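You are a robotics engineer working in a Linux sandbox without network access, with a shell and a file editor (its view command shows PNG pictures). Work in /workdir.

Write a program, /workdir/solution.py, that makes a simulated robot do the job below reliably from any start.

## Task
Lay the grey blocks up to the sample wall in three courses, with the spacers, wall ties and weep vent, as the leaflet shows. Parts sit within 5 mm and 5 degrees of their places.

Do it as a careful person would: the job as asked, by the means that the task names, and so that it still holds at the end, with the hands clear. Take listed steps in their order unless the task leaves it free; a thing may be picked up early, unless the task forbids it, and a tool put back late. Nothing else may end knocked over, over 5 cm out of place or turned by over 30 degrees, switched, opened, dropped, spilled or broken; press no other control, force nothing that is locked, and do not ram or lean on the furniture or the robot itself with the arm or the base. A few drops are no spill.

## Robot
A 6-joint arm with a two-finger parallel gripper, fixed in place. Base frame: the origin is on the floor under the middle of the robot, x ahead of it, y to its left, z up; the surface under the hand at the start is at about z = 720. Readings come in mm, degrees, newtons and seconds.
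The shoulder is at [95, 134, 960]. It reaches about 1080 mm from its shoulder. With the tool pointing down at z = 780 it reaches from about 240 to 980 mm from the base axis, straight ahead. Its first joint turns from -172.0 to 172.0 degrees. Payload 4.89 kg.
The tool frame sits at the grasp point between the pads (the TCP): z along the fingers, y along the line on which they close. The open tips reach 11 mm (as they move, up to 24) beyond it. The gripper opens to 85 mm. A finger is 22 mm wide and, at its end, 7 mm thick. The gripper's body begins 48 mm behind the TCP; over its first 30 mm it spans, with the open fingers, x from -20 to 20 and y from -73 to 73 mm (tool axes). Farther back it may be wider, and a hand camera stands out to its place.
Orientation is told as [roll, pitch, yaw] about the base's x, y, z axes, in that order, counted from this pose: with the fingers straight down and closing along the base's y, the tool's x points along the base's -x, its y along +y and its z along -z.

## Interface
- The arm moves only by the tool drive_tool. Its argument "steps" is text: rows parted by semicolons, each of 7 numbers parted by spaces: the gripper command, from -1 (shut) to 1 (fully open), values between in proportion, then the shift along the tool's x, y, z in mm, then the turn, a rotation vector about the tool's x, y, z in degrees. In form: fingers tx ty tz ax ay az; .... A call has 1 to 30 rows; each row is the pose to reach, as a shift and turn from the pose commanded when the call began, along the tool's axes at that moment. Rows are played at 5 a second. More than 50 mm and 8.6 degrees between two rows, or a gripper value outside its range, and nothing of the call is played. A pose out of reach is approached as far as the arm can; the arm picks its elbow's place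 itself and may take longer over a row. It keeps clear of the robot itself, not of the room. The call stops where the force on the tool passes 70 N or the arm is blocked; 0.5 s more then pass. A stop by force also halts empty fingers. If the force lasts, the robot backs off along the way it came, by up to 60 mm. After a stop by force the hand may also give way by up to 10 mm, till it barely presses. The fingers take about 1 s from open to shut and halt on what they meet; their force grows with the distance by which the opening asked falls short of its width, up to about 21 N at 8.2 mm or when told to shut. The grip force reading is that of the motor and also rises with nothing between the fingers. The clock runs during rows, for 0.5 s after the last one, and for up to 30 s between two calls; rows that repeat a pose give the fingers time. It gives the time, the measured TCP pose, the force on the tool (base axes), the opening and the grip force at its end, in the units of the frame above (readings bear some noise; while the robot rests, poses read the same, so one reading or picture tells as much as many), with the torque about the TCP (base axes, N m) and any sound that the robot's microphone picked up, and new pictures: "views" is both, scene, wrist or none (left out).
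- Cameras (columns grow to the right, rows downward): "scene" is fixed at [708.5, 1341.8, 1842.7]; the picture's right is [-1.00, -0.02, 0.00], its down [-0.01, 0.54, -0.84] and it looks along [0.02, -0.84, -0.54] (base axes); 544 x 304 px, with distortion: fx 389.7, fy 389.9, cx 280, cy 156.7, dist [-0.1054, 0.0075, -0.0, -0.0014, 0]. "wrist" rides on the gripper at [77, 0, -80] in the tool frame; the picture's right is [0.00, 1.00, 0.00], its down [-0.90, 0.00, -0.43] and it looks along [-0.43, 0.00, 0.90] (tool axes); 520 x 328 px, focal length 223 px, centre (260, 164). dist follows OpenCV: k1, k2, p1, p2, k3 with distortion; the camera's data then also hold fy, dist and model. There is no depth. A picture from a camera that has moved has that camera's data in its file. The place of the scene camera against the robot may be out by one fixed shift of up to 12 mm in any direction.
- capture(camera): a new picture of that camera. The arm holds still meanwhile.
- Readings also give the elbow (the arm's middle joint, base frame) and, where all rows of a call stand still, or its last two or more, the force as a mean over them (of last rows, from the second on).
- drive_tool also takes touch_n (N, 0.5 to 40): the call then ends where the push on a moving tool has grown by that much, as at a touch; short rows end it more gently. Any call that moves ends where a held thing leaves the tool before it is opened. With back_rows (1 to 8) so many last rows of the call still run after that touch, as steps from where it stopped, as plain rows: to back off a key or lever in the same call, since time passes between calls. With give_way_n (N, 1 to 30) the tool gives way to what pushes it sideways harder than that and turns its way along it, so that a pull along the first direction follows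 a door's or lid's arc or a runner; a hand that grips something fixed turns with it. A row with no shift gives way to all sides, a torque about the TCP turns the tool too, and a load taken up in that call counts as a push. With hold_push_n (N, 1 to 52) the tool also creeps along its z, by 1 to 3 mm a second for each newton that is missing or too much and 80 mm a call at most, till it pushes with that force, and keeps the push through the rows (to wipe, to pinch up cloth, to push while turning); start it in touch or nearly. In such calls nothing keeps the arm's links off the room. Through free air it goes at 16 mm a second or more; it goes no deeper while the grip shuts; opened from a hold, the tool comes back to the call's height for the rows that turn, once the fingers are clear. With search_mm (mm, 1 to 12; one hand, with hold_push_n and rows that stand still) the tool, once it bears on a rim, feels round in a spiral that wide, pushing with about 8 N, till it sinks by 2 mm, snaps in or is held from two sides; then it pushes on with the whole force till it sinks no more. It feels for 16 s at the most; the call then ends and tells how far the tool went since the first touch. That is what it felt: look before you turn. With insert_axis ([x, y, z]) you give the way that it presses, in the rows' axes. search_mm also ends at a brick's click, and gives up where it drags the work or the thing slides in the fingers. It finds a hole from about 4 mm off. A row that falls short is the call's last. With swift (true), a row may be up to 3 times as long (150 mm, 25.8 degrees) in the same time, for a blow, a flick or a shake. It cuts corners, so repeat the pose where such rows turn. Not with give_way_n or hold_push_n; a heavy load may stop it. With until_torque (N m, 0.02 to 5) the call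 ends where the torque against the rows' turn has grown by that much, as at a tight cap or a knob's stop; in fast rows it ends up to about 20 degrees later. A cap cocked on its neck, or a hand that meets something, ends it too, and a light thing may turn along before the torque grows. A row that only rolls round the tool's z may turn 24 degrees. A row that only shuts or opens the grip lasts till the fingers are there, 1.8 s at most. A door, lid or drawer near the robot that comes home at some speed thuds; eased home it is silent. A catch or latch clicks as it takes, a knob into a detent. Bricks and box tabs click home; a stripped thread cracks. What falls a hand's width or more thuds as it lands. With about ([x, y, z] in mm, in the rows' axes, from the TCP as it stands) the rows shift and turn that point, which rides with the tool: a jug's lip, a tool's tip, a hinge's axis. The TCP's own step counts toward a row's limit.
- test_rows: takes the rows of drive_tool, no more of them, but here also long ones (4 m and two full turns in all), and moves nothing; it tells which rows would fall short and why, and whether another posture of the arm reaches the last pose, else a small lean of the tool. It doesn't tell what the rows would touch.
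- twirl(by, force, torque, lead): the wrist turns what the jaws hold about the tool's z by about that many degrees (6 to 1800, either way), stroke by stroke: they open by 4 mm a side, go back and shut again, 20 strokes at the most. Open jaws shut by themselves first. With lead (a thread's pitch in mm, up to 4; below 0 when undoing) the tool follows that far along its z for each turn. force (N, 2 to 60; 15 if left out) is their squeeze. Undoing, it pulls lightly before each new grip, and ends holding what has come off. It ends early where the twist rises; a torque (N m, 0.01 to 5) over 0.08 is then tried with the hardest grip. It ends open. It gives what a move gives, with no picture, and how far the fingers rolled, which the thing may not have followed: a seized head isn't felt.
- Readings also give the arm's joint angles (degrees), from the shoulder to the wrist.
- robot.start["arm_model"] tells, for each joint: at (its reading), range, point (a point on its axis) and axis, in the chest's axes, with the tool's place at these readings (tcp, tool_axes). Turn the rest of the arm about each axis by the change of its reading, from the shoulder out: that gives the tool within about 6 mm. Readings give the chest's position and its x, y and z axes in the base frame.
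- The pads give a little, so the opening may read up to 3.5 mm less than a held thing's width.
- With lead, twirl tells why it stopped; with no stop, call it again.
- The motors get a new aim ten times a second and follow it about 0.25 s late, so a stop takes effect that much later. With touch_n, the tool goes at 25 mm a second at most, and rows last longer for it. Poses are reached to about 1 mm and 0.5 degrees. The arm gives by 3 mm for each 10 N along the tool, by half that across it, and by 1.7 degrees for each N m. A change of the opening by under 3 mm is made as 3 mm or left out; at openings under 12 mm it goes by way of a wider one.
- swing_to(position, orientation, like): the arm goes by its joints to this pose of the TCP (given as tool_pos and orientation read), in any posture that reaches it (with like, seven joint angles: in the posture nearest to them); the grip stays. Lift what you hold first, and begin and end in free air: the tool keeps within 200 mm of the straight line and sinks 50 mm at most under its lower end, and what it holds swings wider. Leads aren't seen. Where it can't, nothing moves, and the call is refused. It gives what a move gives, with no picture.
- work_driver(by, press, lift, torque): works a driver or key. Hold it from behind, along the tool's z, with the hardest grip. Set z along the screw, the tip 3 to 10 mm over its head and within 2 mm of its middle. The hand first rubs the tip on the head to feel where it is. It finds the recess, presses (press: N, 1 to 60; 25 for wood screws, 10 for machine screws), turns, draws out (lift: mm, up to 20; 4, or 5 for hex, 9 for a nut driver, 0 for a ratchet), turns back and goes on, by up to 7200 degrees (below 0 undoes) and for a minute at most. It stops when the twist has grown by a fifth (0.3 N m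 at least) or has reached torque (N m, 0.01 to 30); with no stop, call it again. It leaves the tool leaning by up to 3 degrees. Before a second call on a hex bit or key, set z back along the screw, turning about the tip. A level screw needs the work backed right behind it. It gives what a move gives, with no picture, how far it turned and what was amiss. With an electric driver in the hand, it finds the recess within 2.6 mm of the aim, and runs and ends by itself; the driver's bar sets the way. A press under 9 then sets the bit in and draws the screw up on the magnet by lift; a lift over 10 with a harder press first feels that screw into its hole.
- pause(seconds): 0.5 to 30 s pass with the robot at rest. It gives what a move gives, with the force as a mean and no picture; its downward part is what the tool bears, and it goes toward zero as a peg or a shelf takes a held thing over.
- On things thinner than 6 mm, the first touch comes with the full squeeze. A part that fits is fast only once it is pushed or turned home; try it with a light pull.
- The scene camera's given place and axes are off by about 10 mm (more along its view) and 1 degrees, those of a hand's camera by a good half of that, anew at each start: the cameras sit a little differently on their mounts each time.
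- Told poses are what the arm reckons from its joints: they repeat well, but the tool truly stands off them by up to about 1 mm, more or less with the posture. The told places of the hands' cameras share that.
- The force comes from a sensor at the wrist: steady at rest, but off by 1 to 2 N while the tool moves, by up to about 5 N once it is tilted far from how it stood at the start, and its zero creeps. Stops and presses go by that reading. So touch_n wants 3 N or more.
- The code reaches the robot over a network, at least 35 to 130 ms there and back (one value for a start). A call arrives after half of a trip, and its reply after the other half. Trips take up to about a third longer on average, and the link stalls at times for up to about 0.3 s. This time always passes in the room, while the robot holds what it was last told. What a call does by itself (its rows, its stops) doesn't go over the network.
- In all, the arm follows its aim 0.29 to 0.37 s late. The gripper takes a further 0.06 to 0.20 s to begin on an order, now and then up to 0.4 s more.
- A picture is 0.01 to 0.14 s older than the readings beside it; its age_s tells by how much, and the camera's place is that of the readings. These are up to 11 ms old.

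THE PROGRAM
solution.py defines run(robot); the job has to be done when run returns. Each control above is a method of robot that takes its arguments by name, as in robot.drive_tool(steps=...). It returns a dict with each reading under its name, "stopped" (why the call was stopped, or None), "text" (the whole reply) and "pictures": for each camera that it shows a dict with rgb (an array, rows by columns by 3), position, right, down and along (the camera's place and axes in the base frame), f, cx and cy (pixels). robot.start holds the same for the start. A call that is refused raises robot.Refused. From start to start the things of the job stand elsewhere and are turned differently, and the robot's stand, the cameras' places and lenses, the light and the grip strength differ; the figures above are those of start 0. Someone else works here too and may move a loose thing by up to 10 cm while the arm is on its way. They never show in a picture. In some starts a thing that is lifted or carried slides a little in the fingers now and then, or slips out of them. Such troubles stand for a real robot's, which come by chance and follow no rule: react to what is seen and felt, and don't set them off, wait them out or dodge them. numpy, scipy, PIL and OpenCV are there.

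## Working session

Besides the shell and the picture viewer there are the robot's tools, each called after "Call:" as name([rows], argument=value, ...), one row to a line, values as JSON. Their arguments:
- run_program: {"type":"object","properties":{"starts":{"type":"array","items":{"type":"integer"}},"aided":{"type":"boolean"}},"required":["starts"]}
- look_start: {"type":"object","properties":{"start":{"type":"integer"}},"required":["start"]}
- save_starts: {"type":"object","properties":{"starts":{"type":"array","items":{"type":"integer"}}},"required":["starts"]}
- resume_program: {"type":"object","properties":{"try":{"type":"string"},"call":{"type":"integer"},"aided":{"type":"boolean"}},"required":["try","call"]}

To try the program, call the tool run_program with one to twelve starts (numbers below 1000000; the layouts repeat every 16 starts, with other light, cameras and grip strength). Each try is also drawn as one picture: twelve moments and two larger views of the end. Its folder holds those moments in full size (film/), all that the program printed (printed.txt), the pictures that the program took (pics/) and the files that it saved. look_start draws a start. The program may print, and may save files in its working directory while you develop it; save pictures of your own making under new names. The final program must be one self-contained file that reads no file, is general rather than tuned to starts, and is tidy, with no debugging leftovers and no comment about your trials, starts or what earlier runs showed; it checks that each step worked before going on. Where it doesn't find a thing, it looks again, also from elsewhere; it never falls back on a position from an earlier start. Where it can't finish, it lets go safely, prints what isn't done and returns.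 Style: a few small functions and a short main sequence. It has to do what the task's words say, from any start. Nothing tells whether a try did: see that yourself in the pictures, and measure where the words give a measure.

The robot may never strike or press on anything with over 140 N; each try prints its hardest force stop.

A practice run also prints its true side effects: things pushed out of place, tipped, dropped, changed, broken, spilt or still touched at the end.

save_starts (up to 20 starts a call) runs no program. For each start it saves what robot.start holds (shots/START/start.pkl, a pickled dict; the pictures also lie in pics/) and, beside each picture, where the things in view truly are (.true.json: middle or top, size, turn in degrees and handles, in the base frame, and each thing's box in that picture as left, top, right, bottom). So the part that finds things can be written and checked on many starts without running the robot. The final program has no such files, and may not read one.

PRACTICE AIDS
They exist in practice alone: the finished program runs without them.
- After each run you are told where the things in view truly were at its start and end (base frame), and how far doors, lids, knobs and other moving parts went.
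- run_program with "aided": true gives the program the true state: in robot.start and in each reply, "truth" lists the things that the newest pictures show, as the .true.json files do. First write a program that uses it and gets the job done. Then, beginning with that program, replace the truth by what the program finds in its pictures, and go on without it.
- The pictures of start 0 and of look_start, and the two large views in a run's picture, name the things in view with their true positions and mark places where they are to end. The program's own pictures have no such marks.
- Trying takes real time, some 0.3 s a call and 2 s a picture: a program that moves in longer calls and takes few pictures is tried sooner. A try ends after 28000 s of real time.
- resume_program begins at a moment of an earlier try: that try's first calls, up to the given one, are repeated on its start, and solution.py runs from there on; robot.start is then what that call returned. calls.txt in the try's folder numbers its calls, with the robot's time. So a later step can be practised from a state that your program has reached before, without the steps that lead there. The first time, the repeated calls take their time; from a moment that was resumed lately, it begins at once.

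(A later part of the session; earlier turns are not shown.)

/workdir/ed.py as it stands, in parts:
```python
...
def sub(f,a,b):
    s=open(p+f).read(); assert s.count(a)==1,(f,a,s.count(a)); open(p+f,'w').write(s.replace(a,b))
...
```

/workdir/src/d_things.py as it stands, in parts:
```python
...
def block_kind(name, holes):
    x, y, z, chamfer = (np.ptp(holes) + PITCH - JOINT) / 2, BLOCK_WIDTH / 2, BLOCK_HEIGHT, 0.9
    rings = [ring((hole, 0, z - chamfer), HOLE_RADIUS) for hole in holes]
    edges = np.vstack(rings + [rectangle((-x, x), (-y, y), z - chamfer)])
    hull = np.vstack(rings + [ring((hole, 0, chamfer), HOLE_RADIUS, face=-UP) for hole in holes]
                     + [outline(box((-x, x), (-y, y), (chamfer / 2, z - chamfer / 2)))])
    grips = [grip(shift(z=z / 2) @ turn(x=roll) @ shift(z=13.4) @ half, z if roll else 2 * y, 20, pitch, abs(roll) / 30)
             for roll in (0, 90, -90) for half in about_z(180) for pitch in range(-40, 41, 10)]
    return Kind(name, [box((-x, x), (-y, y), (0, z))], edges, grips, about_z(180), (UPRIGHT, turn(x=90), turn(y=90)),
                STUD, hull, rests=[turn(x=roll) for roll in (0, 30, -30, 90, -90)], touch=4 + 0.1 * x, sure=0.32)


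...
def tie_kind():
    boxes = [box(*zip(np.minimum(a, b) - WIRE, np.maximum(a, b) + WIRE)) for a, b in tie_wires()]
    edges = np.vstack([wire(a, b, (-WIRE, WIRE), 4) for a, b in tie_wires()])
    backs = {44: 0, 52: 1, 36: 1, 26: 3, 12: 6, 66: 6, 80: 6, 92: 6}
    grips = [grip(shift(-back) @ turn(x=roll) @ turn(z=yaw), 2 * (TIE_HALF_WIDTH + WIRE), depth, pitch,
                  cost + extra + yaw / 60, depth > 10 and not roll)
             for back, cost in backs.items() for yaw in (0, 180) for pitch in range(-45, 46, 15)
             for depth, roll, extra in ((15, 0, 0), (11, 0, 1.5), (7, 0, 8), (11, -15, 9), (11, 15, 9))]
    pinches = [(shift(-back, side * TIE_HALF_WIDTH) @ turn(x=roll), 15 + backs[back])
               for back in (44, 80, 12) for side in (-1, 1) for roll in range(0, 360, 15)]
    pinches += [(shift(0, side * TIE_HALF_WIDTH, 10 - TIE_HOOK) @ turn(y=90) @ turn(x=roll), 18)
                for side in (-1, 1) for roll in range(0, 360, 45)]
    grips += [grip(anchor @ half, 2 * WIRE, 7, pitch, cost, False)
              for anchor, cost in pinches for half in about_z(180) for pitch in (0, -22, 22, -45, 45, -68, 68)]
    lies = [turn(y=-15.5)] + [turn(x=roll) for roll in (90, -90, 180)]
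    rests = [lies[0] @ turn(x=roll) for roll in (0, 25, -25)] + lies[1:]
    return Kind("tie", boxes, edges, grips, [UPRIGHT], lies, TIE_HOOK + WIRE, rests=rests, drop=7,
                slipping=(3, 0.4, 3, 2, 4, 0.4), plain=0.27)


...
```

```bash
cd /workdir && python3 - <<'EOF'
from ed import *
sub('d_things.py','for roll in (0, 30, -30, 90, -90)]','for roll in (0, 35, -35, 90, -90)]')
sub('d_things.py','for roll in (0, 25, -25)] + lies[1:]','for roll in (0, 20, -20, 33, -33)] + lies[1:]')
EOF
./build.sh dev && cd v && (OMP_NUM_THREADS=1 timeout 500 python3 mc2.py tie "turn(x=90)" 15 > t1.txt & OMP_NUM_THREADS=1 timeout 300 python3 mc2.py block "turn(x=90)" 30;  OMP_NUM_THREADS=1 timeout 200 python3 mc2.py "half block" "turn(x=90)" 15; wait; cat t1.txt)
```

```text
1603 ../solution.py
0 block step 1 at [ 449. -112.] gap 16: set aside c9 w57 t0>55 lay c0 w56 t0>0 3s
1 block step 18 at [-284. -128.] gap 21: set aside c9 w57 t0>55 lay c0 w56 t0>0 3s
2 block step 17 at [336. -35.] gap 7: set aside c9 w57 t0>55 lay c0 w56 t0>0 2s
3 block step 1 at [-338.  110.] gap 41: set aside c13 w57 t10>56 lay c0 w56 t0>0 2s
4 block step 17 at [-245. -143.] gap 81: set aside c9 w57 t0>55 lay c0 w56 t0>0 3s
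5 block step 9 at [-316.  152.] gap 32: set aside c9 w57 t0>55 lay c0 w56 t0>0 2s
6 block step 9 at [-355. -137.] gap 78: set aside c9 w57 t0>55 lay c0 w56 t0>0 3s
7 block step 0 at [-301.   -1.] gap 15: set aside c17 w57 t0>55 lay c0 w56 t0>0 3s
8 block step 1 at [-377.  -30.] gap 82: set aside c9 w57 t0>55 lay c0 w56 t0>0 3s
9 block step 17 at [-435. -147.] gap 176: set aside c9 w57 t0>55 lay c0 w56 t0>0 3s
10 block step 17 at [-342.  103.] gap 86: set aside c9 w57 t0>55 lay c0 w56 t0>0 3s
11 block step 1 at [-419.  191.] gap 126: set aside(spacer) c11 w50 t22>22 NONE 12s
13 block step 17 at [156. -88.] gap 12: NONE 0s
14 block step 0 at [  20. -181.] gap 13: set aside c10 w57 t0>55 lay c0 w56 t0>0 3s
15 block step 9 at [-417. -107.] gap 88: set aside c9 w57 t0>55 lay c0 w56 t0>0 2s
0 block step 9 at [-338.  -22.] gap 65: set aside c9 w57 t0>55 lay c0 w56 t0>0 2s
1 block step 17 at [382. 238.] gap 22: set aside c9 w57 t0>55 lay c0 w56 t0>0 2s
2 block step 18 at [404. -93.] gap 77: set aside c9 w57 t0>55 lay c0 w56 t0>0 2s
3 block step 18 at [-343.  236.] gap 34: NONE 0s
4 block step 1 at [-403.  208.] gap 43: set aside(spacer) c14 w50 t22>22 NONE 12s
5 block step 18 at [403. -72.] gap 7: set aside c9 w57 t0>55 lay c0 w56 t0>0 2s
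6 block step 0 at [-355.  234.] gap 22: set aside(spacer) c11 w50 t22>22 NONE 13s
7 block step 18 at [-324.  130.] gap 64: set aside c9 w57 t0>55 lay c0 w56 t0>0 2s
8 block step 1 at [-419.  -38.] gap 52: set aside c9 w57 t0>55 lay c0 w56 t0>0 3s
9 block step 9 at [-436.  198.] gap 160: set aside c13 w57 t10>56 lay c0 w56 t0>0 2s
10 block step 17 at [ 251. -135.] gap 76: set aside c9 w57 t0>55 lay c0 w56 t0>0 2s
11 block step 17 at [-202. -140.] gap 48: set aside c9 w57 t0>55 lay c0 w56 t0>0 3s
13 block step 17 at [-412.  219.] gap 76: set aside c17 w57 t20>57 lay c0 w56 t0>0 2s
14 block step 9 at [-195.  -95.] gap 8: set aside(spacer) c4 w50 t0>0 NONE 11s
15 block step 9 at [-395.  149.] gap 128: set aside c17 w57 t20>57 lay c0 w56 t0>0 2s
0 half block step 10 at [-295.  267.] gap 7: set aside(block) c7 w56 t10>10 NONE 1s
1 half block step 11 at [ 172. -162.] gap 13: set aside c9 w57 t0>55 lay c0 w56 t0>0 2s
2 half block step 11 at [-285. -120.] gap 7: set aside(block) c4 w56 t0>0 set aside c9 w57 t0>55 lay c0 w56 t0>0 3s
3 half block step 10 at [ 243. -110.] gap 11: set aside c9 w57 t0>55 lay c0 w56 t0>0 2s
4 half block step 11 at [ -57. -103.] gap 6: set aside(spacer) c4 w50 t0>0 set aside(spacer) c11 w50 t22>22 NONE 22s
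5 half block step 10 at [299. 213.] gap 14: set aside c13 w57 t10>56 lay c0 w56 t0>0 2s
6 half block step 11 at [-450.  -32.] gap 11: set aside c9 w57 t0>55 lay c0 w56 t0>0 2s
7 half block step 10 at [-406.  206.] gap 73: set aside c20 w57 t30>60 lay c0 w56 t0>0 2s
8 half block step 10 at [-110. -114.] gap 28: set aside c9 w57 t0>55 lay c0 w56 t0>0 2s
9 half block step 11 at [296. -63.] gap 48: set aside c10 w57 t0>55 lay c0 w56 t0>0 2s
10 half block step 11 at [144. -93.] gap 4: set aside c9 w57 t0>55 lay c0 w56 t0>0 2s
11 half block step 10 at [  62. -157.] gap 49: set aside c9 w57 t0>55 lay c0 w56 t0>0 2s
13 half block step 11 at [  97. -159.] gap 21: set aside c9 w57 t0>55 lay c0 w56 t0>0 2s
14 half block step 10 at [335. 259.] gap 41: set aside c9 w57 t0>55 lay c0 w56 t0>0 2s
15 half block step 11 at [-228.  -96.] gap 11: set aside c9 w57 t0>55 lay c0 w56 t0>0 2s
0 tie step 7 at [  56. -149.] gap 25: set aside c24 w5 t30>61 lay c4 w37 t16>0 5s
1 tie step 16 at [-324.  298.] gap 52: NONE 0s
2 tie step 8 at [-226. -171.] gap 30: set aside c25 w5 t45>47 lay c5 w37 t16>0 5s
3 tie step 7 at [-331.  289.] gap 75: NONE 0s
4 tie step 16 at [ 115. -100.] gap 25: set aside c25 w5 t30>61 lay c4 w37 t16>0 6s
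5 tie step 8 at [-309.  207.] gap 50: set aside c30 w5 t37>57 lay c4 w37 t16>0 5s
6 tie step 8 at [-411. -132.] gap 126: set aside c24 w5 t30>61 lay c5 w37 t16>0 6s
7 tie step 7 at [-307.  -36.] gap 47: set aside c25 w5 t30>61 lay c4 w37 t16>0 6s
8 tie step 8 at [307. -12.] gap 13: set aside c32 w5 t22>69 lay c4 w37 t16>0 6s
9 tie step 16 at [ 439. -119.] gap 91: set aside c24 w5 t30>61 lay c5 w37 t16>0 4s
10 tie step 16 at [ 118. -119.] gap 28: set aside c30 w5 t37>57 lay c4 w37 t16>0 4s
11 tie step 7 at [-316.  -37.] gap 30: set aside c29 w5 t37>70 lay c4 w37 t16>0 7s
13 tie step 16 at [ 263. -139.] gap 67: set aside c25 w5 t30>61 lay c5 w37 t16>0 5s
14 tie step 7 at [ -23. -145.] gap 84: set aside c25 w5 t30>61 lay c4 w37 t16>0 5s
15 tie step 8 at [ 164. -103.] gap 9: set aside c33 w5 t49>58 lay c5 w37 t16>0 6s
```

Call:
run_program(starts=[80,82,85,86,88,94])

```text
start 80: the program ran to its end; ended at 1044 s after 489 calls; force stops 0; side effects: none; picture: runs/031_start80/film.png
truly, at the start (base frame, mm): slim block middle [863.0, 158.0, 748.0], turned -138.0 degrees; slim block middle [344.0, -306.0, 748.0], turned -131.0 degrees; joint spacer middle [760.0, -39.0, 739.0], turned -144.0 degrees; joint spacer middle [726.0, 66.0, 739.0], turned -127.0 degrees; joint spacer middle [638.0, 0.0, 739.0], turned -152.0 degrees; joint spacer middle [661.0, -105.0, 739.0], turned -27.0 degrees; slim half block middle [358.0, -472.0, 748.0], turned -145.0 degrees; slim block middle [919.0, 71.0, 748.0], turned -131.0 degrees; slim half block middle [631.0, -659.0, 748.0], turned -52.0 degrees; joint spacer middle [557.0, -119.0, 739.0], turned 19.0 degrees; joint spacer middle [492.0, -289.0, 739.0], turned -48.0 degrees; joint spacer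 middle [444.0, -202.0, 739.0], turned -43.0 degrees; joint spacer middle [582.0, -229.0, 739.0], turned -107.0 degrees; slim block middle [984.0, -14.0, 748.0], turned -131.0 degrees; slim block middle [1089.0, -138.0, 748.0], turned -135.0 degrees; wall tie middle [539.0, -739.0, 723.0], turned -74.0 degrees
truly, at the end (base frame, mm): slim block middle [722.0, -161.0, 890.0], turned -135.0 degrees; slim block middle [579.0, -305.0, 756.0], turned -135.0 degrees; joint spacer middle [543.0, -341.0, 857.0], turned 164.0 degrees; slim half block middle [758.0, -125.0, 823.0], turned -135.0 degrees; slim block middle [650.0, -233.0, 823.0], turned -135.0 degrees; slim half block middle [542.0, -342.0, 823.0], turned 45.0 degrees; joint spacer middle [614.0, -269.0, 857.0], turned -44.0 degrees; joint spacer middle [686.0, -196.0, 857.0], turned -107.0 degrees; slim block middle [723.0, -160.0, 756.0], turned -135.0 degrees; slim block middle [579.0, -304.0, 890.0], turned -135.0 degrees; wall tie middle [608.0, -335.0, 773.0], turned -135.0 degrees; wall tie middle [752.0, -191.0, 773.0], turned -134.0 degrees; wall tie middle [680.0, -262.0, 840.0], turned -134.0 degrees; leaflet middle [896.0, -469.0, 973.0], turned -137.0 degrees

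start 82: the program ran to its end; ended at 1132 s after 522 calls; force stops 0; side effects: none; picture: runs/031_start82/film.png
truly, at the start (base frame, mm): slim block middle [767.0, 103.0, 748.0], turned -126.0 degrees; slim block middle [188.0, -488.0, 748.0], turned -132.0 degrees; joint spacer middle [764.0, -86.0, 739.0], turned 118.0 degrees; joint spacer middle [596.0, -212.0, 739.0], turned 53.0 degrees; joint spacer middle [654.0, -88.0, 739.0], turned -129.0 degrees; joint spacer middle [353.0, -285.0, 739.0], turned -178.0 degrees; slim half block middle [325.0, -534.0, 748.0], turned -117.0 degrees; slim block middle [867.0, 17.0, 748.0], turned -133.0 degrees; slim half block middle [238.0, -629.0, 748.0], turned -106.0 degrees; joint spacer middle [468.0, -154.0, 739.0], turned 5.0 degrees; joint spacer middle [494.0, -314.0, 739.0], turned -14.0 degrees; joint spacer middle [286.0, -356.0, 739.0], turned -147.0 degrees; joint spacer middle [403.0, -357.0, 739.0], turned -51.0 degrees; slim block middle [922.0, -64.0, 748.0], turned -135.0 degrees; slim block middle [1007.0, -184.0, 748.0], turned -134.0 degrees; wall tie middle [459.0, -475.0, 733.0], turned 159.0 degrees
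truly, at the end (base frame, mm): slim block middle [507.0, -377.0, 756.0], turned -135.0 degrees; slim block middle [651.0, -232.0, 890.0], turned -135.0 degrees; joint spacer middle [471.0, -412.0, 857.0], turned -172.0 degrees; joint spacer middle [544.0, -340.0, 857.0], turned -179.0 degrees; slim half block middle [688.0, -196.0, 823.0], turned -135.0 degrees; slim block middle [580.0, -305.0, 823.0], turned -135.0 degrees; slim half block middle [473.0, -411.0, 823.0], turned -135.0 degrees; joint spacer middle [616.0, -267.0, 857.0], turned -102.0 degrees; slim block middle [653.0, -231.0, 756.0], turned -135.0 degrees; slim block middle [508.0, -377.0, 890.0], turned -135.0 degrees; wall tie middle [681.0, -262.0, 773.0], turned -135.0 degrees; wall tie middle [609.0, -334.0, 840.0], turned -135.0 degrees; wall tie middle [537.0, -405.0, 773.0], turned -135.0 degrees; leaflet middle [814.0, -539.0, 973.0], turned -135.0 degrees

start 85: the program ran to its end; ended at 1209 s after 571 calls; force stops 0; side effects: none; picture: runs/031_start85/film.png
truly, at the start (base frame, mm): slim block middle [805.0, 64.0, 748.0], turned 46.0 degrees; slim block middle [243.0, -528.0, 748.0], turned -145.0 degrees; joint spacer middle [691.0, -89.0, 739.0], turned 133.0 degrees; joint spacer middle [513.0, -224.0, 739.0], turned 17.0 degrees; joint spacer middle [746.0, -151.0, 739.0], turned 37.0 degrees; joint spacer middle [461.0, -423.0, 739.0], turned -108.0 degrees; slim half block middle [357.0, -557.0, 748.0], turned -119.0 degrees; slim block middle [867.0, -33.0, 748.0], turned -132.0 degrees; slim half block middle [239.0, -683.0, 748.0], turned -48.0 degrees; joint spacer middle [605.0, -276.0, 739.0], turned -90.0 degrees; joint spacer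 middle [363.0, -389.0, 739.0], turned 112.0 degrees; joint spacer middle [422.0, -305.0, 739.0], turned -163.0 degrees; joint spacer middle [478.0, -527.0, 739.0], turned 152.0 degrees; slim block middle [915.0, -114.0, 748.0], turned -128.0 degrees; slim block middle [998.0, -286.0, 748.0], turned 7.0 degrees; wall tie middle [434.0, -660.0, 740.0], turned -135.0 degrees
truly, at the end (base frame, mm): slim block middle [688.0, -267.0, 756.0], turned 45.0 degrees; slim block middle [543.0, -412.0, 756.0], turned -135.0 degrees; joint spacer middle [508.0, -447.0, 857.0], turned 89.0 degrees; slim half block middle [508.0, -446.0, 823.0], turned -135.0 degrees; slim block middle [616.0, -339.0, 823.0], turned -135.0 degrees; slim half block middle [723.0, -231.0, 823.0], turned 45.0 degrees; joint spacer middle [580.0, -375.0, 857.0], turned -133.0 degrees; slim block middle [544.0, -410.0, 890.0], turned -135.0 degrees; slim block middle [687.0, -267.0, 890.0], turned 45.0 degrees; wall tie middle [574.0, -440.0, 773.0], turned -135.0 degrees; wall tie middle [645.0, -368.0, 840.0], turned -135.0 degrees; leaflet middle [854.0, -593.0, 973.0], turned -136.0 degrees

start 86: the program ran to its end; ended at 926 s after 460 calls; force stops 0; side effects: none; picture: runs/031_start86/film.png
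truly, at the start (base frame, mm): slim block middle [460.0, 541.0, 748.0], turned -89.0 degrees; slim block middle [433.0, -214.0, 748.0], turned -90.0 degrees; joint spacer middle [380.0, 184.0, 739.0], turned 113.0 degrees; joint spacer middle [488.0, 371.0, 739.0], turned 63.0 degrees; joint spacer middle [689.0, 447.0, 739.0], turned 124.0 degrees; joint spacer middle [486.0, 253.0, 739.0], turned -138.0 degrees; slim half block middle [456.0, -52.0, 748.0], turned -86.0 degrees; slim block middle [532.0, 588.0, 748.0], turned -90.0 degrees; slim half block middle [555.0, -258.0, 748.0], turned -32.0 degrees; joint spacer middle [496.0, 128.0, 739.0], turned -176.0 degrees; joint spacer middle [514.0, 42.0, 739.0], turned 88.0 degrees; joint spacer middle [412.0, 76.0, 739.0], turned -95.0 degrees; joint spacer middle [791.0, -53.0, 739.0], turned -21.0 degrees; slim block middle [643.0, 609.0, 748.0], turned 99.0 degrees; slim block middle [881.0, 541.0, 748.0], turned 177.0 degrees; wall tie middle [704.0, -194.0, 740.0], turned -174.0 degrees
truly, at the end (base frame, mm): slim block middle [576.0, 297.0, 890.0], turned -90.0 degrees; slim block middle [575.0, 93.0, 756.0], turned -90.0 degrees; slim half block middle [575.0, 349.0, 823.0], turned -89.0 degrees; slim block middle [574.0, 93.0, 890.0], turned -90.0 degrees; slim half block middle [574.0, 45.0, 823.0], turned -90.0 degrees; joint spacer middle [575.0, 43.0, 857.0], turned -20.0 degrees; slim block middle [575.0, 298.0, 756.0], turned 90.0 degrees; slim block middle [574.0, 195.0, 823.0], turned 90.0 degrees; wall tie middle [616.0, 194.0, 840.0], turned -90.0 degrees; wall tie middle [616.0, 92.0, 773.0], turned -90.0 degrees; wall tie middle [616.0, 296.0, 773.0], turned -90.0 degrees; leaflet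 middle [935.0, 187.0, 973.0], turned -89.0 degrees

start 88: the program ran to its end; ended at 872 s after 442 calls; force stops 0; side effects: none; picture: runs/031_start88/film.png
truly, at the start (base frame, mm): slim block middle [857.0, 184.0, 748.0], turned -141.0 degrees; slim block middle [279.0, -351.0, 748.0], turned 46.0 degrees; joint spacer middle [734.0, -79.0, 739.0], turned -162.0 degrees; joint spacer middle [544.0, -116.0, 739.0], turned -71.0 degrees; joint spacer middle [462.0, -177.0, 739.0], turned -59.0 degrees; joint spacer middle [843.0, -12.0, 739.0], turned 101.0 degrees; slim half block middle [403.0, -369.0, 748.0], turned -130.0 degrees; slim block middle [693.0, 48.0, 748.0], turned 44.0 degrees; slim half block middle [330.0, -486.0, 748.0], turned -117.0 degrees; joint spacer middle [587.0, -47.0, 739.0], turned 139.0 degrees; joint spacer middle [564.0, -208.0, 739.0], turned -152.0 degrees; joint spacer middle [506.0, -288.0, 739.0], turned 156.0 degrees; joint spacer middle [674.0, -518.0, 739.0], turned 144.0 degrees; slim block middle [1004.0, 44.0, 748.0], turned 18.0 degrees; slim block middle [1067.0, -129.0, 748.0], turned -140.0 degrees; wall tie middle [505.0, -518.0, 740.0], turned -135.0 degrees
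truly, at the end (base frame, mm): slim block middle [758.0, -126.0, 890.0], turned -135.0 degrees; slim block middle [614.0, -269.0, 890.0], turned 45.0 degrees; joint spacer middle [649.0, -233.0, 857.0], turned -163.0 degrees; slim half block middle [793.0, -90.0, 823.0], turned -135.0 degrees; slim block middle [686.0, -198.0, 823.0], turned 45.0 degrees; slim half block middle [578.0, -305.0, 823.0], turned -135.0 degrees; joint spacer middle [577.0, -306.0, 857.0], turned 146.0 degrees; slim block middle [759.0, -125.0, 756.0], turned 45.0 degrees; slim block middle [613.0, -271.0, 756.0], turned -135.0 degrees; wall tie middle [644.0, -299.0, 773.0], turned -135.0 degrees; wall tie middle [715.0, -227.0, 840.0], turned -135.0 degrees; weep vent middle [689.0, -202.0, 760.0], turned -135.0 degrees; leaflet middle [935.0, -438.0, 973.0], turned -137.0 degrees

start 94: the program ran to its end; ended at 956 s after 470 calls; force stops 0; side effects: none; picture: runs/031_start94/film.png
truly, at the start (base frame, mm): slim block middle [846.0, 263.0, 748.0], turned -124.0 degrees; slim block middle [303.0, -277.0, 748.0], turned -139.0 degrees; joint spacer middle [795.0, 41.0, 739.0], turned -26.0 degrees; joint spacer middle [909.0, -70.0, 739.0], turned 23.0 degrees; joint spacer middle [728.0, 158.0, 739.0], turned 4.0 degrees; joint spacer middle [646.0, -25.0, 739.0], turned -56.0 degrees; slim half block middle [206.0, -419.0, 748.0], turned 40.0 degrees; slim block middle [897.0, 159.0, 748.0], turned 38.0 degrees; slim half block middle [325.0, -451.0, 748.0], turned -118.0 degrees; joint spacer middle [492.0, -141.0, 739.0], turned -45.0 degrees; joint spacer middle [616.0, -462.0, 739.0], turned -66.0 degrees; joint spacer middle [416.0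, -181.0, 739.0], turned -148.0 degrees; joint spacer middle [385.0, -342.0, 739.0], turned -107.0 degrees; slim block middle [979.0, 71.0, 748.0], turned -151.0 degrees; slim block middle [1040.0, -73.0, 748.0], turned -127.0 degrees; wall tie middle [506.0, -289.0, 726.0], turned 166.0 degrees
truly, at the end (base frame, mm): slim block middle [651.0, -163.0, 823.0], turned -135.0 degrees; slim block middle [578.0, -235.0, 756.0], turned -135.0 degrees; slim half block middle [758.0, -53.0, 823.0], turned 45.0 degrees; slim block middle [722.0, -91.0, 890.0], turned 45.0 degrees; slim half block middle [543.0, -271.0, 823.0], turned -135.0 degrees; joint spacer middle [542.0, -270.0, 857.0], turned -66.0 degrees; slim block middle [579.0, -234.0, 890.0], turned -135.0 degrees; slim block middle [724.0, -90.0, 756.0], turned -135.0 degrees; wall tie middle [751.0, -120.0, 773.0], turned -135.0 degrees; wall tie middle [680.0, -192.0, 840.0], turned -136.0 degrees; wall tie middle [608.0, -265.0, 773.0], turned -135.0 degrees; weep vent middle [655.0, -166.0, 760.0], turned -135.0 degrees; leaflet middle [895.0, -394.0, 973.0], turned -136.0 degrees
```

```bash
cd /workdir; cp -r src src_031; for s in 80 82 85 86 88 94; do echo == $s; cat runs/031_start$s/printed.txt | head -5; grep -E "looking again|stopped|aside|slide|drawing" runs/031_start$s/log.txt | cut -c1-170; grep -c "plan lay" runs/031_start$s/log.txt; done
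```

```text
== 80
[39 t63] plan set aside spacer [ 45. -52.   0.] cost 7.6 open 76 tilt 0 to [ 420. -140.    0.]
[51 t116] down stopped in row 3: the force on the tool changed by as much a [ 0.5 -0.6  0.1]
[66 t147] down stopped in row 3: the force on the tool changed by as much a [-0.2  0.2  0.9]
[71 t152] plan slide block [-377.  244.    0.] cost 14.4 open 85 tilt 18 to [-360.  160.    0.]
[93 t197] down stopped in row 3: the force on the tool changed by as much a [0.5 0.1 0.6]
[116 t241] down stopped in row 4: the force on the tool changed by as much a [ 0.2  0.5 -5.9]
[133 t270] down stopped in row 3: the force on the tool changed by as much a [ 0.3 -0.3 -2.2]
[150 t297] down stopped in row 3: the force on the tool changed by as much a [-0.   0.  -2.3]
[167 t327] down stopped in row 3: the force on the tool changed by as much a [-0.2  0.1 -2.6]
[184 t358] down stopped in row 3: the force on the tool changed by as much a [ 0.6 -0.2 -2.6]
[195 t395] plan set aside tie [248.  22.  31.] cost 21.0 open 31 tilt 14 to [270.  22.  32.]
[228 t497] down stopped in row 3: the force on the tool changed by as much a [-0.4  0.2 -0.4]
[239 t533] plan set aside tie [395. 302.  30.] cost 15.1 open 63 tilt 16 to [ 198. -110.   32.]
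[272 t632] down stopped in row 3: the force on the tool changed by as much a [-0.4 -0.9  0.3]
[289 t661] down stopped in row 3: the force on the tool changed by as much a [-0.1 -0.1  0.1]
[294 t666] plan slide half block [316. 287.   0.] cost 17.1 open 85 tilt 22 to [330. 250.   0.]
[317 t712] down stopped in row 3: the force on the tool changed by as much a [0.4 0.3 0.1]
[334 t743] down stopped in row 3: the force on the tool changed by as much a [ 0.  -0.5 -0.1]
[351 t770] down stopped in row 3: the force on the tool changed by as much a [-0.7  0.2 -2.1]
[368 t801] down stopped in row 3: the force on the tool changed by as much a [ 0.5  0.2 -3.9]
[385 t828] down stopped in row 3: the force on the tool changed by as much a [-0.2  0.4 -2. ]
[402 t857] down stopped in row 3: the force on the tool changed by as much a [ 0.4 -0.3 -3. ]
[413 t880] plan set aside tie [247.  97.  31.] cost 24.7 open 63 tilt 15 to [-198. -170.   32.]
[447 t970] down stopped in row 3: the force on the tool changed by as much a [ 0.4 -0.  -4.1]
[464 t998] down stopped in row 3: the force on the tool changed by as much a [ 0.6  0.2 -0.5]
[483 t1037] down stopped in row 3: the force on the tool changed by as much a [ 0.1 -0.1  0.5]
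19
== 82
[45 t100] plan set aside tie [255.  57.  30.] cost 6.6 open 63 tilt 2 to [-108. -170.   32.]
[57 t133] down stopped in row 3: the force on the tool changed by as much a [0.6 0.7 0.3]
[60 t137] plan set aside spacer [-76. -54.   0.] cost 6.1 open 76 tilt 0 to [270. -80.   0.]
[72 t182] down stopped in row 3: the force on the tool changed by as much a [ 0.3 -0.5  0.1]
[75 t186] plan set aside spacer [ 68. -54.   0.] cost 6.3 open 76 tilt 0 to [-270. -170.    0.]
[87 t221] down stopped in row 3: the force on the tool changed by as much a [-0.   0.5 -1.2]
[102 t247] down stopped in row 3: the force on the tool changed by as much a [0.4 0.3 0.1]
looking again: the block is not where it was
[142 t344] down stopped in row 3: the force on the tool changed by as much a [-0.2  0.2 -0.5]
[165 t387] down stopped in row 4: the force on the tool changed by as much a [ 0.2 -0.4 -4.7]
[182 t418] down stopped in row 3: the force on the tool changed by as much a [ 0.4 -0.3 -1.7]
[200 t449] down stopped in row 3: the force on the tool changed by as much a [-0.1 -0.2 -2.2]
[217 t478] down stopped in row 3: the force on the tool changed by as much a [ 0.2  0.3 -2.2]
[234 t508] down stopped in row 3: the force on the tool changed by as much a [ 0.3  0.3 -2.5]
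[257 t575] down stopped in row 3: the force on the tool changed by as much a [ 0.2 -0.2 -2.8]
[268 t605] plan set aside tie [491. 138.  47.] cost 18.7 open 63 tilt 11 to [-378. -170.   32.]
[303 t716] down stopped in row 3: the force on the tool changed by as much a [-0.1  0.3 -1. ]
[320 t744] down stopped in row 3: the force on the tool changed by as much a [-0.5  0.6 -0.4]
[338 t776] down stopped in row 3: the force on the tool changed by as much a [-0.2  0.  -0. ]
[343 t780] plan slide half block [472. -12.   0.] cost 13.0 open 72 tilt 0 to [360. -20.   0.]
[365 t828] down stopped in row 3: the force on the tool changed by as much a [0.1 0.2 0.4]
[383 t860] down stopped in row 3: the force on the tool changed by as much a [-0.1 -0.3 -1.7]
[401 t895] down stopped in row 3: the force on the tool changed by as much a [ 0.1 -0.5 -2.3]
[419 t925] down stopped in row 3: the force on the tool changed by as much a [ 0.3  0.  -1.2]
[437 t959] down stopped in row 3: the force on the tool changed by as much a [-0.3  0.2 -2.5]
[448 t980] plan set aside tie [348. 197.  32.] cost 21.2 open 31 tilt 16 to [  78. -170.   32.]
[481 t1063] down stopped in row 3: the force on the tool changed by as much a [-0.2 -0.4 -1. ]
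[498 t1093] down stopped in row 3: the force on the tool changed by as much a [-0.  -0.1 -0.7]
[516 t1126] down stopped in row 3: the force on the tool changed by as much a [-0.5  0.5 -0.8]
20
== 85
[39 t60] plan set aside spacer [-37. -52.   0.] cost 7.7 open 76 tilt 0 to [330. 250.   0.]
[51 t114] down stopped in row 3: the force on the tool changed by as much a [-0.2  0.3 -0.6]
[54 t118] plan set aside spacer [168. -49.   0.] cost 8.3 open 76 tilt 0 to [-180. -170.    0.]
[66 t149] down stopped in row 3: the force on the tool changed by as much a [ 0.  -0.  -0.5]
[69 t153] plan slide block [-308.  233.    0.] cost 17.8 open 85 tilt 25 to [-330.  190.    0.]
[92 t201] down stopped in row 3: the force on the tool changed by as much a [ 0.5 -0.3  0.3]
[109 t227] down stopped in row 3: the force on the tool changed by as much a [-0.2 -0.2 -0.1]
looking again: stopped in row 20: the held thing left the tool; the commanded pose is now the measured one
[163 t372] plan set aside vent [  48. -149.    3.] cost 28.7 open 85 tilt 1 to [-360. -201.    4.]
[175 t407] down stopped in row 4: the force on the tool changed by as much a [ 1.5 -0.6  0.9]
[211 t516] plan set aside vent [-360. -203.    4.] cost 31.9 open 85 tilt 40 to [  60. -110.   62.]
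[223 t551] down stopped in row 4: the force on the tool changed by as much a [-1.6 -0.4 -1.5]
[244 t593] down stopped in row 4: the force on the tool changed by as much a [ 0.5  0.2 -4.8]
[261 t623] down stopped in row 3: the force on the tool changed by as much a [-0.   0.1 -2.7]
[278 t653] down stopped in row 3: the force on the tool changed by as much a [-0.4  0.4 -2.2]
[296 t683] down stopped in row 3: the force on the tool changed by as much a [ 0.2  0.1 -2.9]
[314 t713] down stopped in row 3: the force on the tool changed by as much a [ 0.1  0.7 -1.5]
[338 t769] down stopped in row 3: the force on the tool changed by as much a [-1.  -0.4 -1.4]
[361 t820] down stopped in row 3: the force on the tool changed by as much a [-0.2  0.3 -1.2]
[378 t847] down stopped in row 3: the force on the tool changed by as much a [ 0.4  0.1 -0.1]
[396 t877] down stopped in row 3: the force on the tool changed by as much a [0.5 0.2 0.1]
[413 t905] down stopped in row 3: the force on the tool changed by as much a [ 0.6 -0.   0.1]
[431 t936] down stopped in row 3: the force on the tool changed by as much a [ 0.4 -0.2 -3. ]
[449 t970] down stopped in row 3: the force on the tool changed by as much a [-0.3  0.9 -2.8]
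[467 t1003] down stopped in row 3: the force on the tool changed by as much a [ 0.3 -0.7 -2.8]
[484 t1030] down stopped in row 3: the force on the tool changed by as much a [-0.1 -0.6 -2.6]
[495 t1052] plan set aside tie [498. 102.  35.] cost 10.7 open 63 tilt 0 to [-198. -170.   32.]
[509 t1099] down stopped in row 3: the force on the tool changed by as much a [ 0.  -0.7  0. ]
[530 t1144] down stopped in row 4: the force on the tool changed by as much a [ 0.2  0.1 -1.6]
[547 t1171] down stopped in row 3: the force on the tool changed by as much a [-0.6  0.  -0.4]
[565 t1203] down stopped in row 3: the force on the tool changed by as much a [ 0.5 -0.  -0.4]
20
== 86
[51 t114] down stopped in row 3: the force on the tool changed by as much a [-0.1  0.7 -0.4]
[68 t146] down stopped in row 3: the force on the tool changed by as much a [0.2 0.  0.8]
[91 t188] down stopped in row 4: the force on the tool changed by as much a [-0.4 -0.4 -5.1]
[108 t216] down stopped in row 3: the force on the tool changed by as much a [-0.2  0.6 -1.6]
[125 t243] down stopped in row 3: the force on the tool changed by as much a [ 0.5  0.2 -1.2]
[142 t271] down stopped in row 3: the force on the tool changed by as much a [ 0.7  0.2 -2.6]
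[159 t298] down stopped in row 3: the force on the tool changed by as much a [ 0.1 -0.4 -1.8]
[183 t361] down stopped in row 3: the force on the tool changed by as much a [ 0.4 -0.1  0.1]
looking again: the tie is not where it was
[241 t515] down stopped in row 3: the force on the tool changed by as much a [ 0.3 -0.3 -1.1]
[259 t553] down stopped in row 3: the force on the tool changed by as much a [-0.4 -0.6 -0.4]
[276 t580] down stopped in row 3: the force on the tool changed by as much a [0.4 0.  0.1]
[293 t606] down stopped in row 3: the force on the tool changed by as much a [ 0.4 -0.1  0.1]
[310 t638] down stopped in row 3: the force on the tool changed by as much a [-0.1 -0.5 -3.4]
[327 t664] down stopped in row 3: the force on the tool changed by as much a [-0.1  0.  -2.9]
[346 t698] down stopped in row 3: the force on the tool changed by as much a [-2.2 -0.3 -4.7]
[364 t730] down stopped in row 3: the force on the tool changed by as much a [-1.7  0.  -3.9]
[375 t751] plan set aside tie [442. 135.  36.] cost 21.9 open 21 tilt 1 to [ 312. -110.   32.]
[387 t786] down stopped in row 3: the force on the tool changed by as much a [-0.6 -0.8  0.3]
[408 t834] down stopped in row 3: the force on the tool changed by as much a [-0.   0.2 -1.3]
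[413 t838] plan slide block [-347. -116.    0.] cost 8.1 open 82 tilt 0 to [-270. -170.    0.]
[435 t887] down stopped in row 3: the force on the tool changed by as much a [ 0.6  0.4 -0.4]
[454 t920] down stopped in row 3: the force on the tool changed by as much a [0.1 0.3 0. ]
20
== 88
[39 t61] plan set aside spacer [-118.  -50.    0.] cost 8.3 open 76 tilt 0 to [360. 250.   0.]
[53 t123] down stopped in row 3: the force on the tool changed by as much a [ 0.3 -0.8 -0.2]
[68 t156] down stopped in row 3: the force on the tool changed by as much a [-0.4 -0.2  0.7]
[73 t160] plan slide block [-318.  220.    0.] cost 16.7 open 85 tilt 22 to [-360.  130.    0.]
[97 t213] down stopped in row 3: the force on the tool changed by as much a [-0.8  0.5  1.5]
[120 t257] down stopped in row 4: the force on the tool changed by as much a [-0.3 -0.3 -4.6]
[137 t283] down stopped in row 3: the force on the tool changed by as much a [-0.3  0.4 -0.9]
[154 t311] down stopped in row 3: the force on the tool changed by as much a [-0.3  0.1 -1.3]
[171 t337] down stopped in row 3: the force on the tool changed by as much a [-0.7  0.  -2.1]
[188 t365] down stopped in row 3: the force on the tool changed by as much a [-0.  -0.3 -1. ]
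[212 t429] down stopped in row 3: the force on the tool changed by as much a [ 0.   0.4 -0.2]
[235 t488] down stopped in row 3: the force on the tool changed by as much a [ 0.1  0.6 -1.9]
[252 t514] down stopped in row 3: the force on the tool changed by as much a [-0.5  0.4 -0.3]
[270 t548] down stopped in row 3: the force on the tool changed by as much a [0.1 0.6 0.2]
[287 t577] down stopped in row 3: the force on the tool changed by as much a [-0.1 -0.  -0.1]
[304 t607] down stopped in row 3: the force on the tool changed by as much a [ 0.6  0.  -2.2]
[321 t633] down stopped in row 3: the force on the tool changed by as much a [ 0.   0.4 -2.3]
[340 t672] down stopped in row 3: the force on the tool changed by as much a [-0.3 -0.2 -2. ]
[357 t699] down stopped in row 3: the force on the tool changed by as much a [ 3.6  0.1 -3.6]
[368 t720] plan set aside tie [483. 245.  32.] cost 15.1 open 63 tilt 13 to [-222. -170.   32.]
[402 t807] down stopped in row 3: the force on the tool changed by as much a [ 0.2 -0.1 -1.6]
[419 t835] down stopped in row 3: the force on the tool changed by as much a [-0.2  0.1 -0.6]
[436 t865] down stopped in row 3: the force on the tool changed by as much a [-0.  0. -1.]
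19
== 94
[45 t101] plan set aside tie [235.  12.  31.] cost 12.2 open 63 tilt 9 to [462. 250.  32.]
[60 t141] plan slide block [-338.  212.    0.] cost 14.4 open 85 tilt 9 to [-390.  160.    0.]
[82 t186] down stopped in row 3: the force on the tool changed by as much a [0.2 0.1 0.2]
looking again: the block is not where it was
[122 t282] down stopped in row 3: the force on the tool changed by as much a [-0.6 -0.  -0.4]
[146 t331] down stopped in row 4: the force on the tool changed by as much a [-0.   0.  -6.8]
[163 t358] down stopped in row 3: the force on the tool changed by as much a [ 0.5 -0.3 -2.6]
[181 t392] down stopped in row 3: the force on the tool changed by as much a [-0.  -0.5 -3.9]
[198 t417] down stopped in row 3: the force on the tool changed by as much a [-0.2 -0.1 -3.2]
[215 t445] down stopped in row 3: the force on the tool changed by as much a [-0.4 -0.2 -3.6]
[239 t504] down stopped in row 3: the force on the tool changed by as much a [-0.1 -0.1 -1.5]
[262 t568] down stopped in row 3: the force on the tool changed by as much a [-0.3 -0.5 -0.3]
[279 t597] down stopped in row 3: the force on the tool changed by as much a [ 0.4 -0.7 -0.2]
[297 t630] down stopped in row 3: the force on the tool changed by as much a [-0.3 -0.4 -0.4]
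[314 t657] down stopped in row 3: the force on the tool changed by as much a [-0.4 -0.1 -0.4]
[331 t685] down stopped in row 3: the force on the tool changed by as much a [-0.7 -0.7 -3.2]
[348 t712] down stopped in row 3: the force on the tool changed by as much a [-0.4  0.1 -3.5]
[367 t748] down stopped in row 3: the force on the tool changed by as much a [-0.6  0.1 -2.3]
[384 t776] down stopped in row 3: the force on the tool changed by as much a [-1.9  0.5 -5.6]
[395 t798] plan set aside tie [383. 199.  35.] cost 13.3 open 63 tilt 0 to [-282. -170.   32.]
[429 t887] down stopped in row 3: the force on the tool changed by as much a [-0.5 -0.2 -1.6]
[446 t915] down stopped in row 3: the force on the tool changed by as much a [-0.2  0.2 -1.2]
[464 t950] down stopped in row 3: the force on the tool changed by as much a [-0.1 -0.2 -1.1]
20
```

View /workdir/runs/031_start85/film.png

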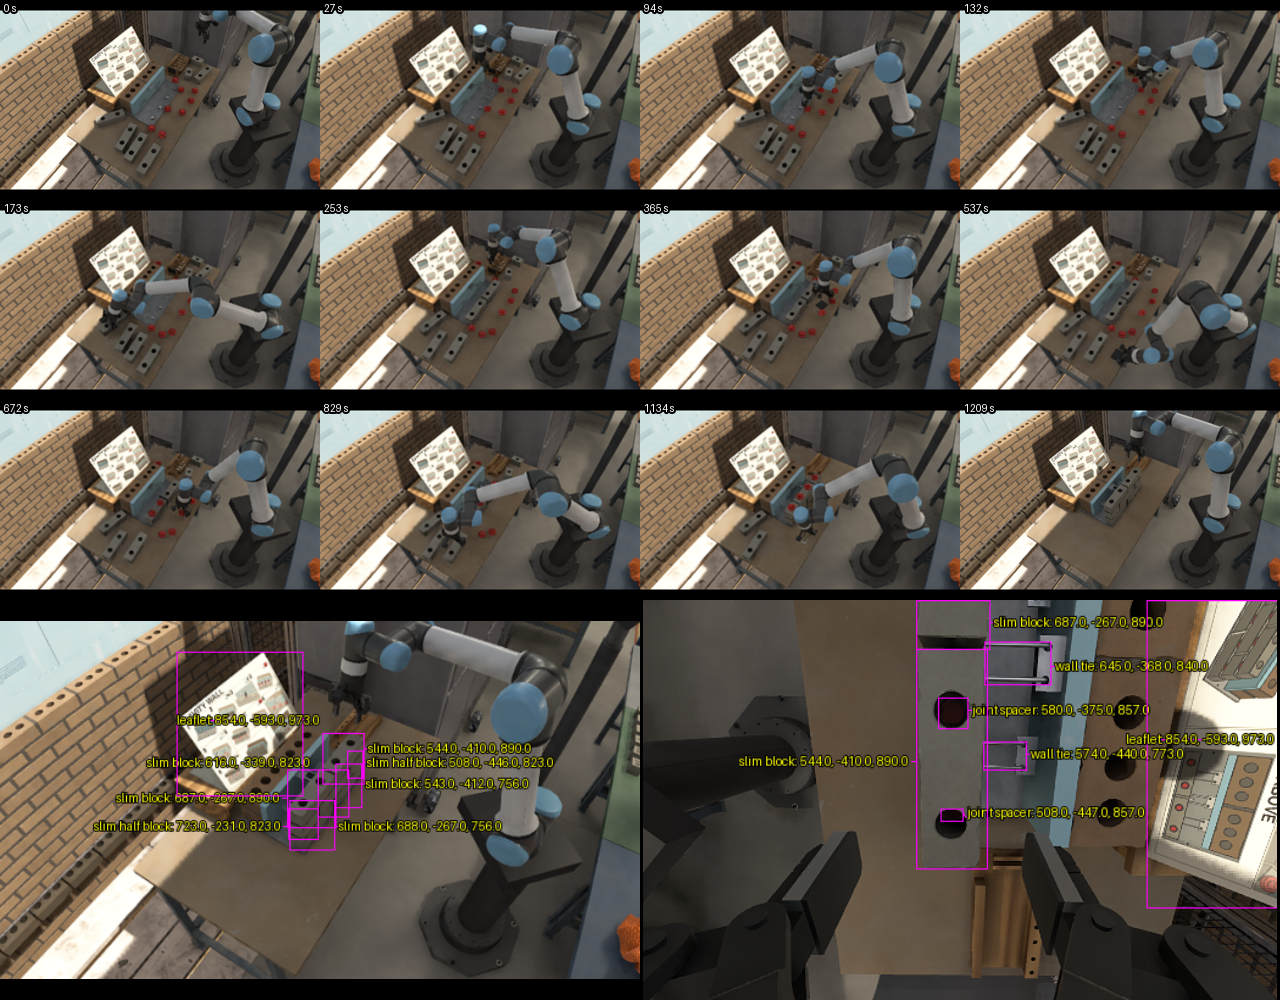

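```bash
cd /workdir && for s in 82 86 94; do echo == $s; grep -B4 -A4 "looking again" runs/031_start$s/log.txt | cut -c1-330; done; echo; grep -A22 "looking again" runs/031_start85/log.txt | cut -c1-200
```

```text
== 82
[104 t248] held block q0.48 at -102.1 0.3 7.8 | -0.1 -0.8 0.0 d 0.8 -0.1 -0.2 -0.2 -0.7 0.0
[107 t251] confirm block q0.52 at -103.4 0.6 8.1 | 0.0 0.0 -0.0 d -0.8 0.6 0.1 0.0 0.0 -0.0
[107 t251] plan lay block [ 407. -148.    0.] cost 0.2 open 82 tilt 0 to [103.   0.   8.]
[109 t256] confirm block q0.06 at 406.7 -147.1 0.0 | 0.0 0.0 4.3 d -0.5 1.0 0.0 0.0 0.0 1.4
looking again: the block is not where it was
[130 t288] survey block(-420,-155), block(-431,-24), block(-387,217), block(423,-96), half block(472,-12), half block(342,-18), vent(290,100), spacer(-284,-23), spacer(-205,-101), spacer(-27,-185), spacer(244,-171), spacer(163,-88), spacer(-270,-171), spacer(271,-81), spacer(147,-174), tie(-107,-170,t13), tie(348,196,t16), tie(4
[130 t288] plan lay block [-420. -155.    0.] cost 0.2 open 82 tilt 0 to [103.   0.   8.]
[132 t323] confirm block q0.56 at -420.4 -155.0 0.0 | 0.0 0.0 9.0 d -0.0 -0.2 0.0 0.0 0.0 -0.0
[135 t328] confirm block q0.44 at -420.2 -154.9 0.0 | 0.0 0.0 9.0 d 0.3 0.1 0.0 0.0 0.0 0.0
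== 86
[194 t384] examine [0.51, 0.5] tie q0.53 at 419.6 319.8 31.2 | -0.4 -14.4 -4.5 d -0.7 -0.2 0.8 -0.3 0.0 -0.0
[194 t384] plan lay tie [420. 320.  31.] cost 5.5 open 63 tilt 1 to [102.  95.  68.]
[196 t397] confirm tie q0.56 at 419.7 320.0 31.2 | -0.4 -14.4 -4.5 d 0.1 0.2 -0.0 0.0 -0.0 0.0
[199 t402] confirm tie q0.03 at 419.7 318.8 31.2 | -0.4 -14.4 -4.9 d 0.1 -1.2 -0.0 -0.1 0.0 -0.3
looking again: the tie is not where it was
[223 t440] survey block(-393,-44), block(-347,-116), block(-346,305), half block(453,-19), half block(247,-119), spacer(11,-195), spacer(119,-163), spacer(-252,113), spacer(248,217), tie(442,134), tie(388,236,t13)
[229 t480] examine [0.46, 0.46] tie q0.48 at 387.1 235.3 30.8 | 0.8 -14.6 -12.0 d -0.1 -1.2 2.2 0.6 -1.1 -0.8
[229 t480] plan lay tie [387. 235.  31.] cost 8.8 open 63 tilt 1 to [102.  95.  68.]
[231 t494] confirm tie q0.57 at 387.1 235.7 30.8 | 0.8 -14.6 -12.0 d -0.1 0.3 0.0 0.0 0.0 0.0
== 94
[84 t188] held block q0.58 at -103.7 0.4 7.7 | -0.1 0.6 -0.2 d -0.5 0.5 -0.2 0.0 0.3 -0.1
[87 t191] confirm block q0.57 at -103.3 0.6 7.7 | 0.0 0.0 -0.1 d -0.7 0.6 -0.3 0.0 0.0 -0.1
[87 t191] plan lay block [ 327. -166.    0.] cost 0.2 open 82 tilt 0 to [103.   0.   8.]
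[89 t197] confirm block q0.01 at 328.5 -166.1 0.0 | 0.0 0.0 175.9 d -1.5 0.3 0.0 0.0 0.0 -0.2
looking again: the block is not where it was
[110 t228] survey block(-439,-162), block(-402,-53), block(-397,68), block(338,-140), half block(434,-27), half block(496,-134), vent(290,100), tie(495,151), spacer(315,-62), spacer(-282,-172), spacer(-246,-41), spacer(-248,118), spacer(178,-153), spacer(96,-128), spacer(236,187), spacer(-94,-101), tie(383,199), tie(462,250,t14)
[110 t228] plan lay block [ 338. -140.    0.] cost 0.2 open 82 tilt 0 to [103.   0.   8.]
[112 t263] confirm block q0.57 at 337.6 -138.9 0.0 | 0.0 0.0 177.5 d 0.3 -0.7 0.0 0.0 0.0 0.0
[115 t268] confirm block q0.48 at 337.7 -139.0 0.0 | 0.0 0.0 177.6 d -0.1 0.1 0.0 0.0 0.0 0.1

looking again: stopped in row 20: the held thing left the tool; the commanded pose is now the measured one
[157 t336] examine [-0.03, 0.48] vent q0.48 at 48.1 -148.8 2.5 | 87.9 -0.2 167.5 d -94.2 -18.6 2.4 73.1 58.6 61.0
[157 t336] survey block(-395,-39), block(-330,194), block(-449,81), half block(509,-22), half block(337,-28), tie(355,152), tie(425,152), spacer(-231,-124), spacer(-181,-170), spacer(214,-143), spacer
[163 t372] examine [0.5, 0.5] vent q0.52 at 48.0 -148.5 3.4 | 89.4 -0.1 166.9 d 0.2 0.9 0.2 1.5 -0.5 -0.1
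[163 t372] plan set aside vent [  48. -149.    3.] cost 28.7 open 85 tilt 1 to [-360. -201.    4.]
[165 t387] confirm vent q0.43 at 47.8 -148.5 3.4 | 89.4 -0.1 166.8 d 0.2 0.0 -0.1 -0.0 -0.2 -0.0
[168 t391] confirm vent q0.41 at 48.0 -149.5 3.4 | 89.4 -0.1 166.9 d -0.5 0.0 -0.9 0.0 0.1 0.0
[169 t393] shut 68.0 of 68
[172 t401] held vent q0.51 at -360.7 -199.5 80.6 | 90.9 -0.2 -179.9 d 0.6 -0.7 2.1 0.7 0.1 -0.0
[175 t407] down stopped in row 4: the force on the tool changed by as much a [ 1.5 -0.6  0.9]
[205 t480] examine [0.51, 0.5] vent q0.53 at -359.6 -203.4 4.2 | 90.2 0.0 -179.7 d -0.4 0.7 -2.1 0.2 0.3 -0.0
[205 t480] survey block(-395,-39), block(-330,194), block(-449,81), half block(509,-23), half block(337,-28), tie(355,152), tie(425,152), spacer(330,251), spacer(-231,-124), spacer(-226,-40), spacer(-
[211 t516] examine [0.52, 0.52] vent q0.54 at -359.5 -203.3 4.3 | 90.1 0.0 -179.8 d -0.0 0.1 0.0 -0.1 -0.1 0.0
[211 t516] plan set aside vent [-360. -203.    4.] cost 31.9 open 85 tilt 40 to [  60. -110.   62.]
[213 t531] confirm vent q0.50 at -359.4 -203.8 4.3 | 90.1 0.0 -179.3 d -0.1 -0.0 -0.5 -0.0 0.5 -0.0
[216 t535] confirm vent q0.54 at -359.5 -203.3 4.3 | 90.1 0.0 -180.0 d 0.1 0.0 0.5 0.0 -0.7 0.0
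[217 t537] shut 68.0 of 68
[220 t545] held vent q0.66 at 57.6 -110.3 141.4 | 179.5 0.3 90.1 d -0.4 -2.5 -0.2 -0.1 -0.4 -0.1
[223 t551] down stopped in row 4: the force on the tool changed by as much a [-1.6 -0.4 -1.5]
[232 t568] examine [0.6, 0.6] vent q0.62 at 60.0 -109.9 62.9 | -179.8 -0.1 90.1 d 0.1 -0.0 -0.4 0.2 0.1 -0.1
[232 t568] plan lay vent [  60. -110.   63.] cost 1.0 open 33 tilt 0 to [ 0.  6. 70.]
[234 t576] confirm vent q0.59 at 60.1 -109.9 62.9 | -179.8 -0.1 90.5 d -0.0 0.1 -0.0 0.0 -0.0 -0.3
[237 t580] confirm vent q0.59 at 59.9 -109.9 62.9 | -179.8 -0.1 90.3 d 0.0 -0.2 0.0 -0.0 0.0 0.2
```

```bash
cd /workdir && python3 v/lg.py 031_start80 | sed 's/ ERR.*//' | cut -c1-150 | sed -n '1,200p' | grep -n -A14 "aside tie"
```

```text
9:   [195 t395] plan set aside tie [248.  22.  31.] cost 21.0 open 31 tilt 14 to [270.  22.  32.]
10-   [216 t457] examine [0.6, 0.61] tie q0.62 at 270.4 21.5 30.7 | 0.1 -14.3 90.3 d -0.9 -0.4 -1.5 0.2 1.2 0.3
11-   225 held tie q0.33 at -101.8 95.6 118.8 | 1.4 0.1 89.6 d -1.0 0.4 -1.3 1.4 0.2 -0.3
12-   [239 t533] examine [0.57, 0.57] tie q0.59 at 394.6 301.8 30.1 | 0.3 -14.3 151.2 d 1.0 0.5 1.3 0.4 -0.6 0.3
13:   [239 t533] plan set aside tie [395. 302.  30.] cost 15.1 open 63 tilt 16 to [ 198. -110.   32.]
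14-   [260 t593] examine [0.5, 0.5, 0.31] tie q0.52 at 198.0 -110.7 30.8 | -0.3 -14.8 -179.8 d -0.3 0.7 -1.6 -0.2 0.7 0.2
15-   269 held tie q0.32 at 102.0 92.4 120.0 | 1.2 0.8 89.7 d -2.8 0.3 -1.7 1.1 1.1 -0.0
16-   [294 t666] plan slide half block [316. 287.   0.] cost 17.1 open 85 tilt 22 to [330. 250.   0.]
17-   304 confirm half block q0.57 at 327.0 252.3 0.0 | 0.0 0.0 83.2 d 1.9 3.3 0.0 0.0 0.0 0.1
18-   [413 t880] examine [0.47, 0.47] tie q0.49 at 246.7 96.5 31.0 | 0.1 -14.9 -81.7 d 0.2 0.5 -0.2 -1.4 0.6 0.3
19:   [413 t880] plan set aside tie [247.  97.  31.] cost 24.7 open 63 tilt 15 to [-198. -170.   32.]
20-   [435 t937] examine [0.54, 0.54] tie q0.56 at -197.8 -170.3 30.7 | 0.4 -14.6 -0.4 d -0.1 -0.3 -1.6 0.3 0.9 -0.4
21-   min q {'spacer': 0.3, 'block': 0.47, 'vent': 0.5, 'tie': 0.32, 'half block': 0.42}
```

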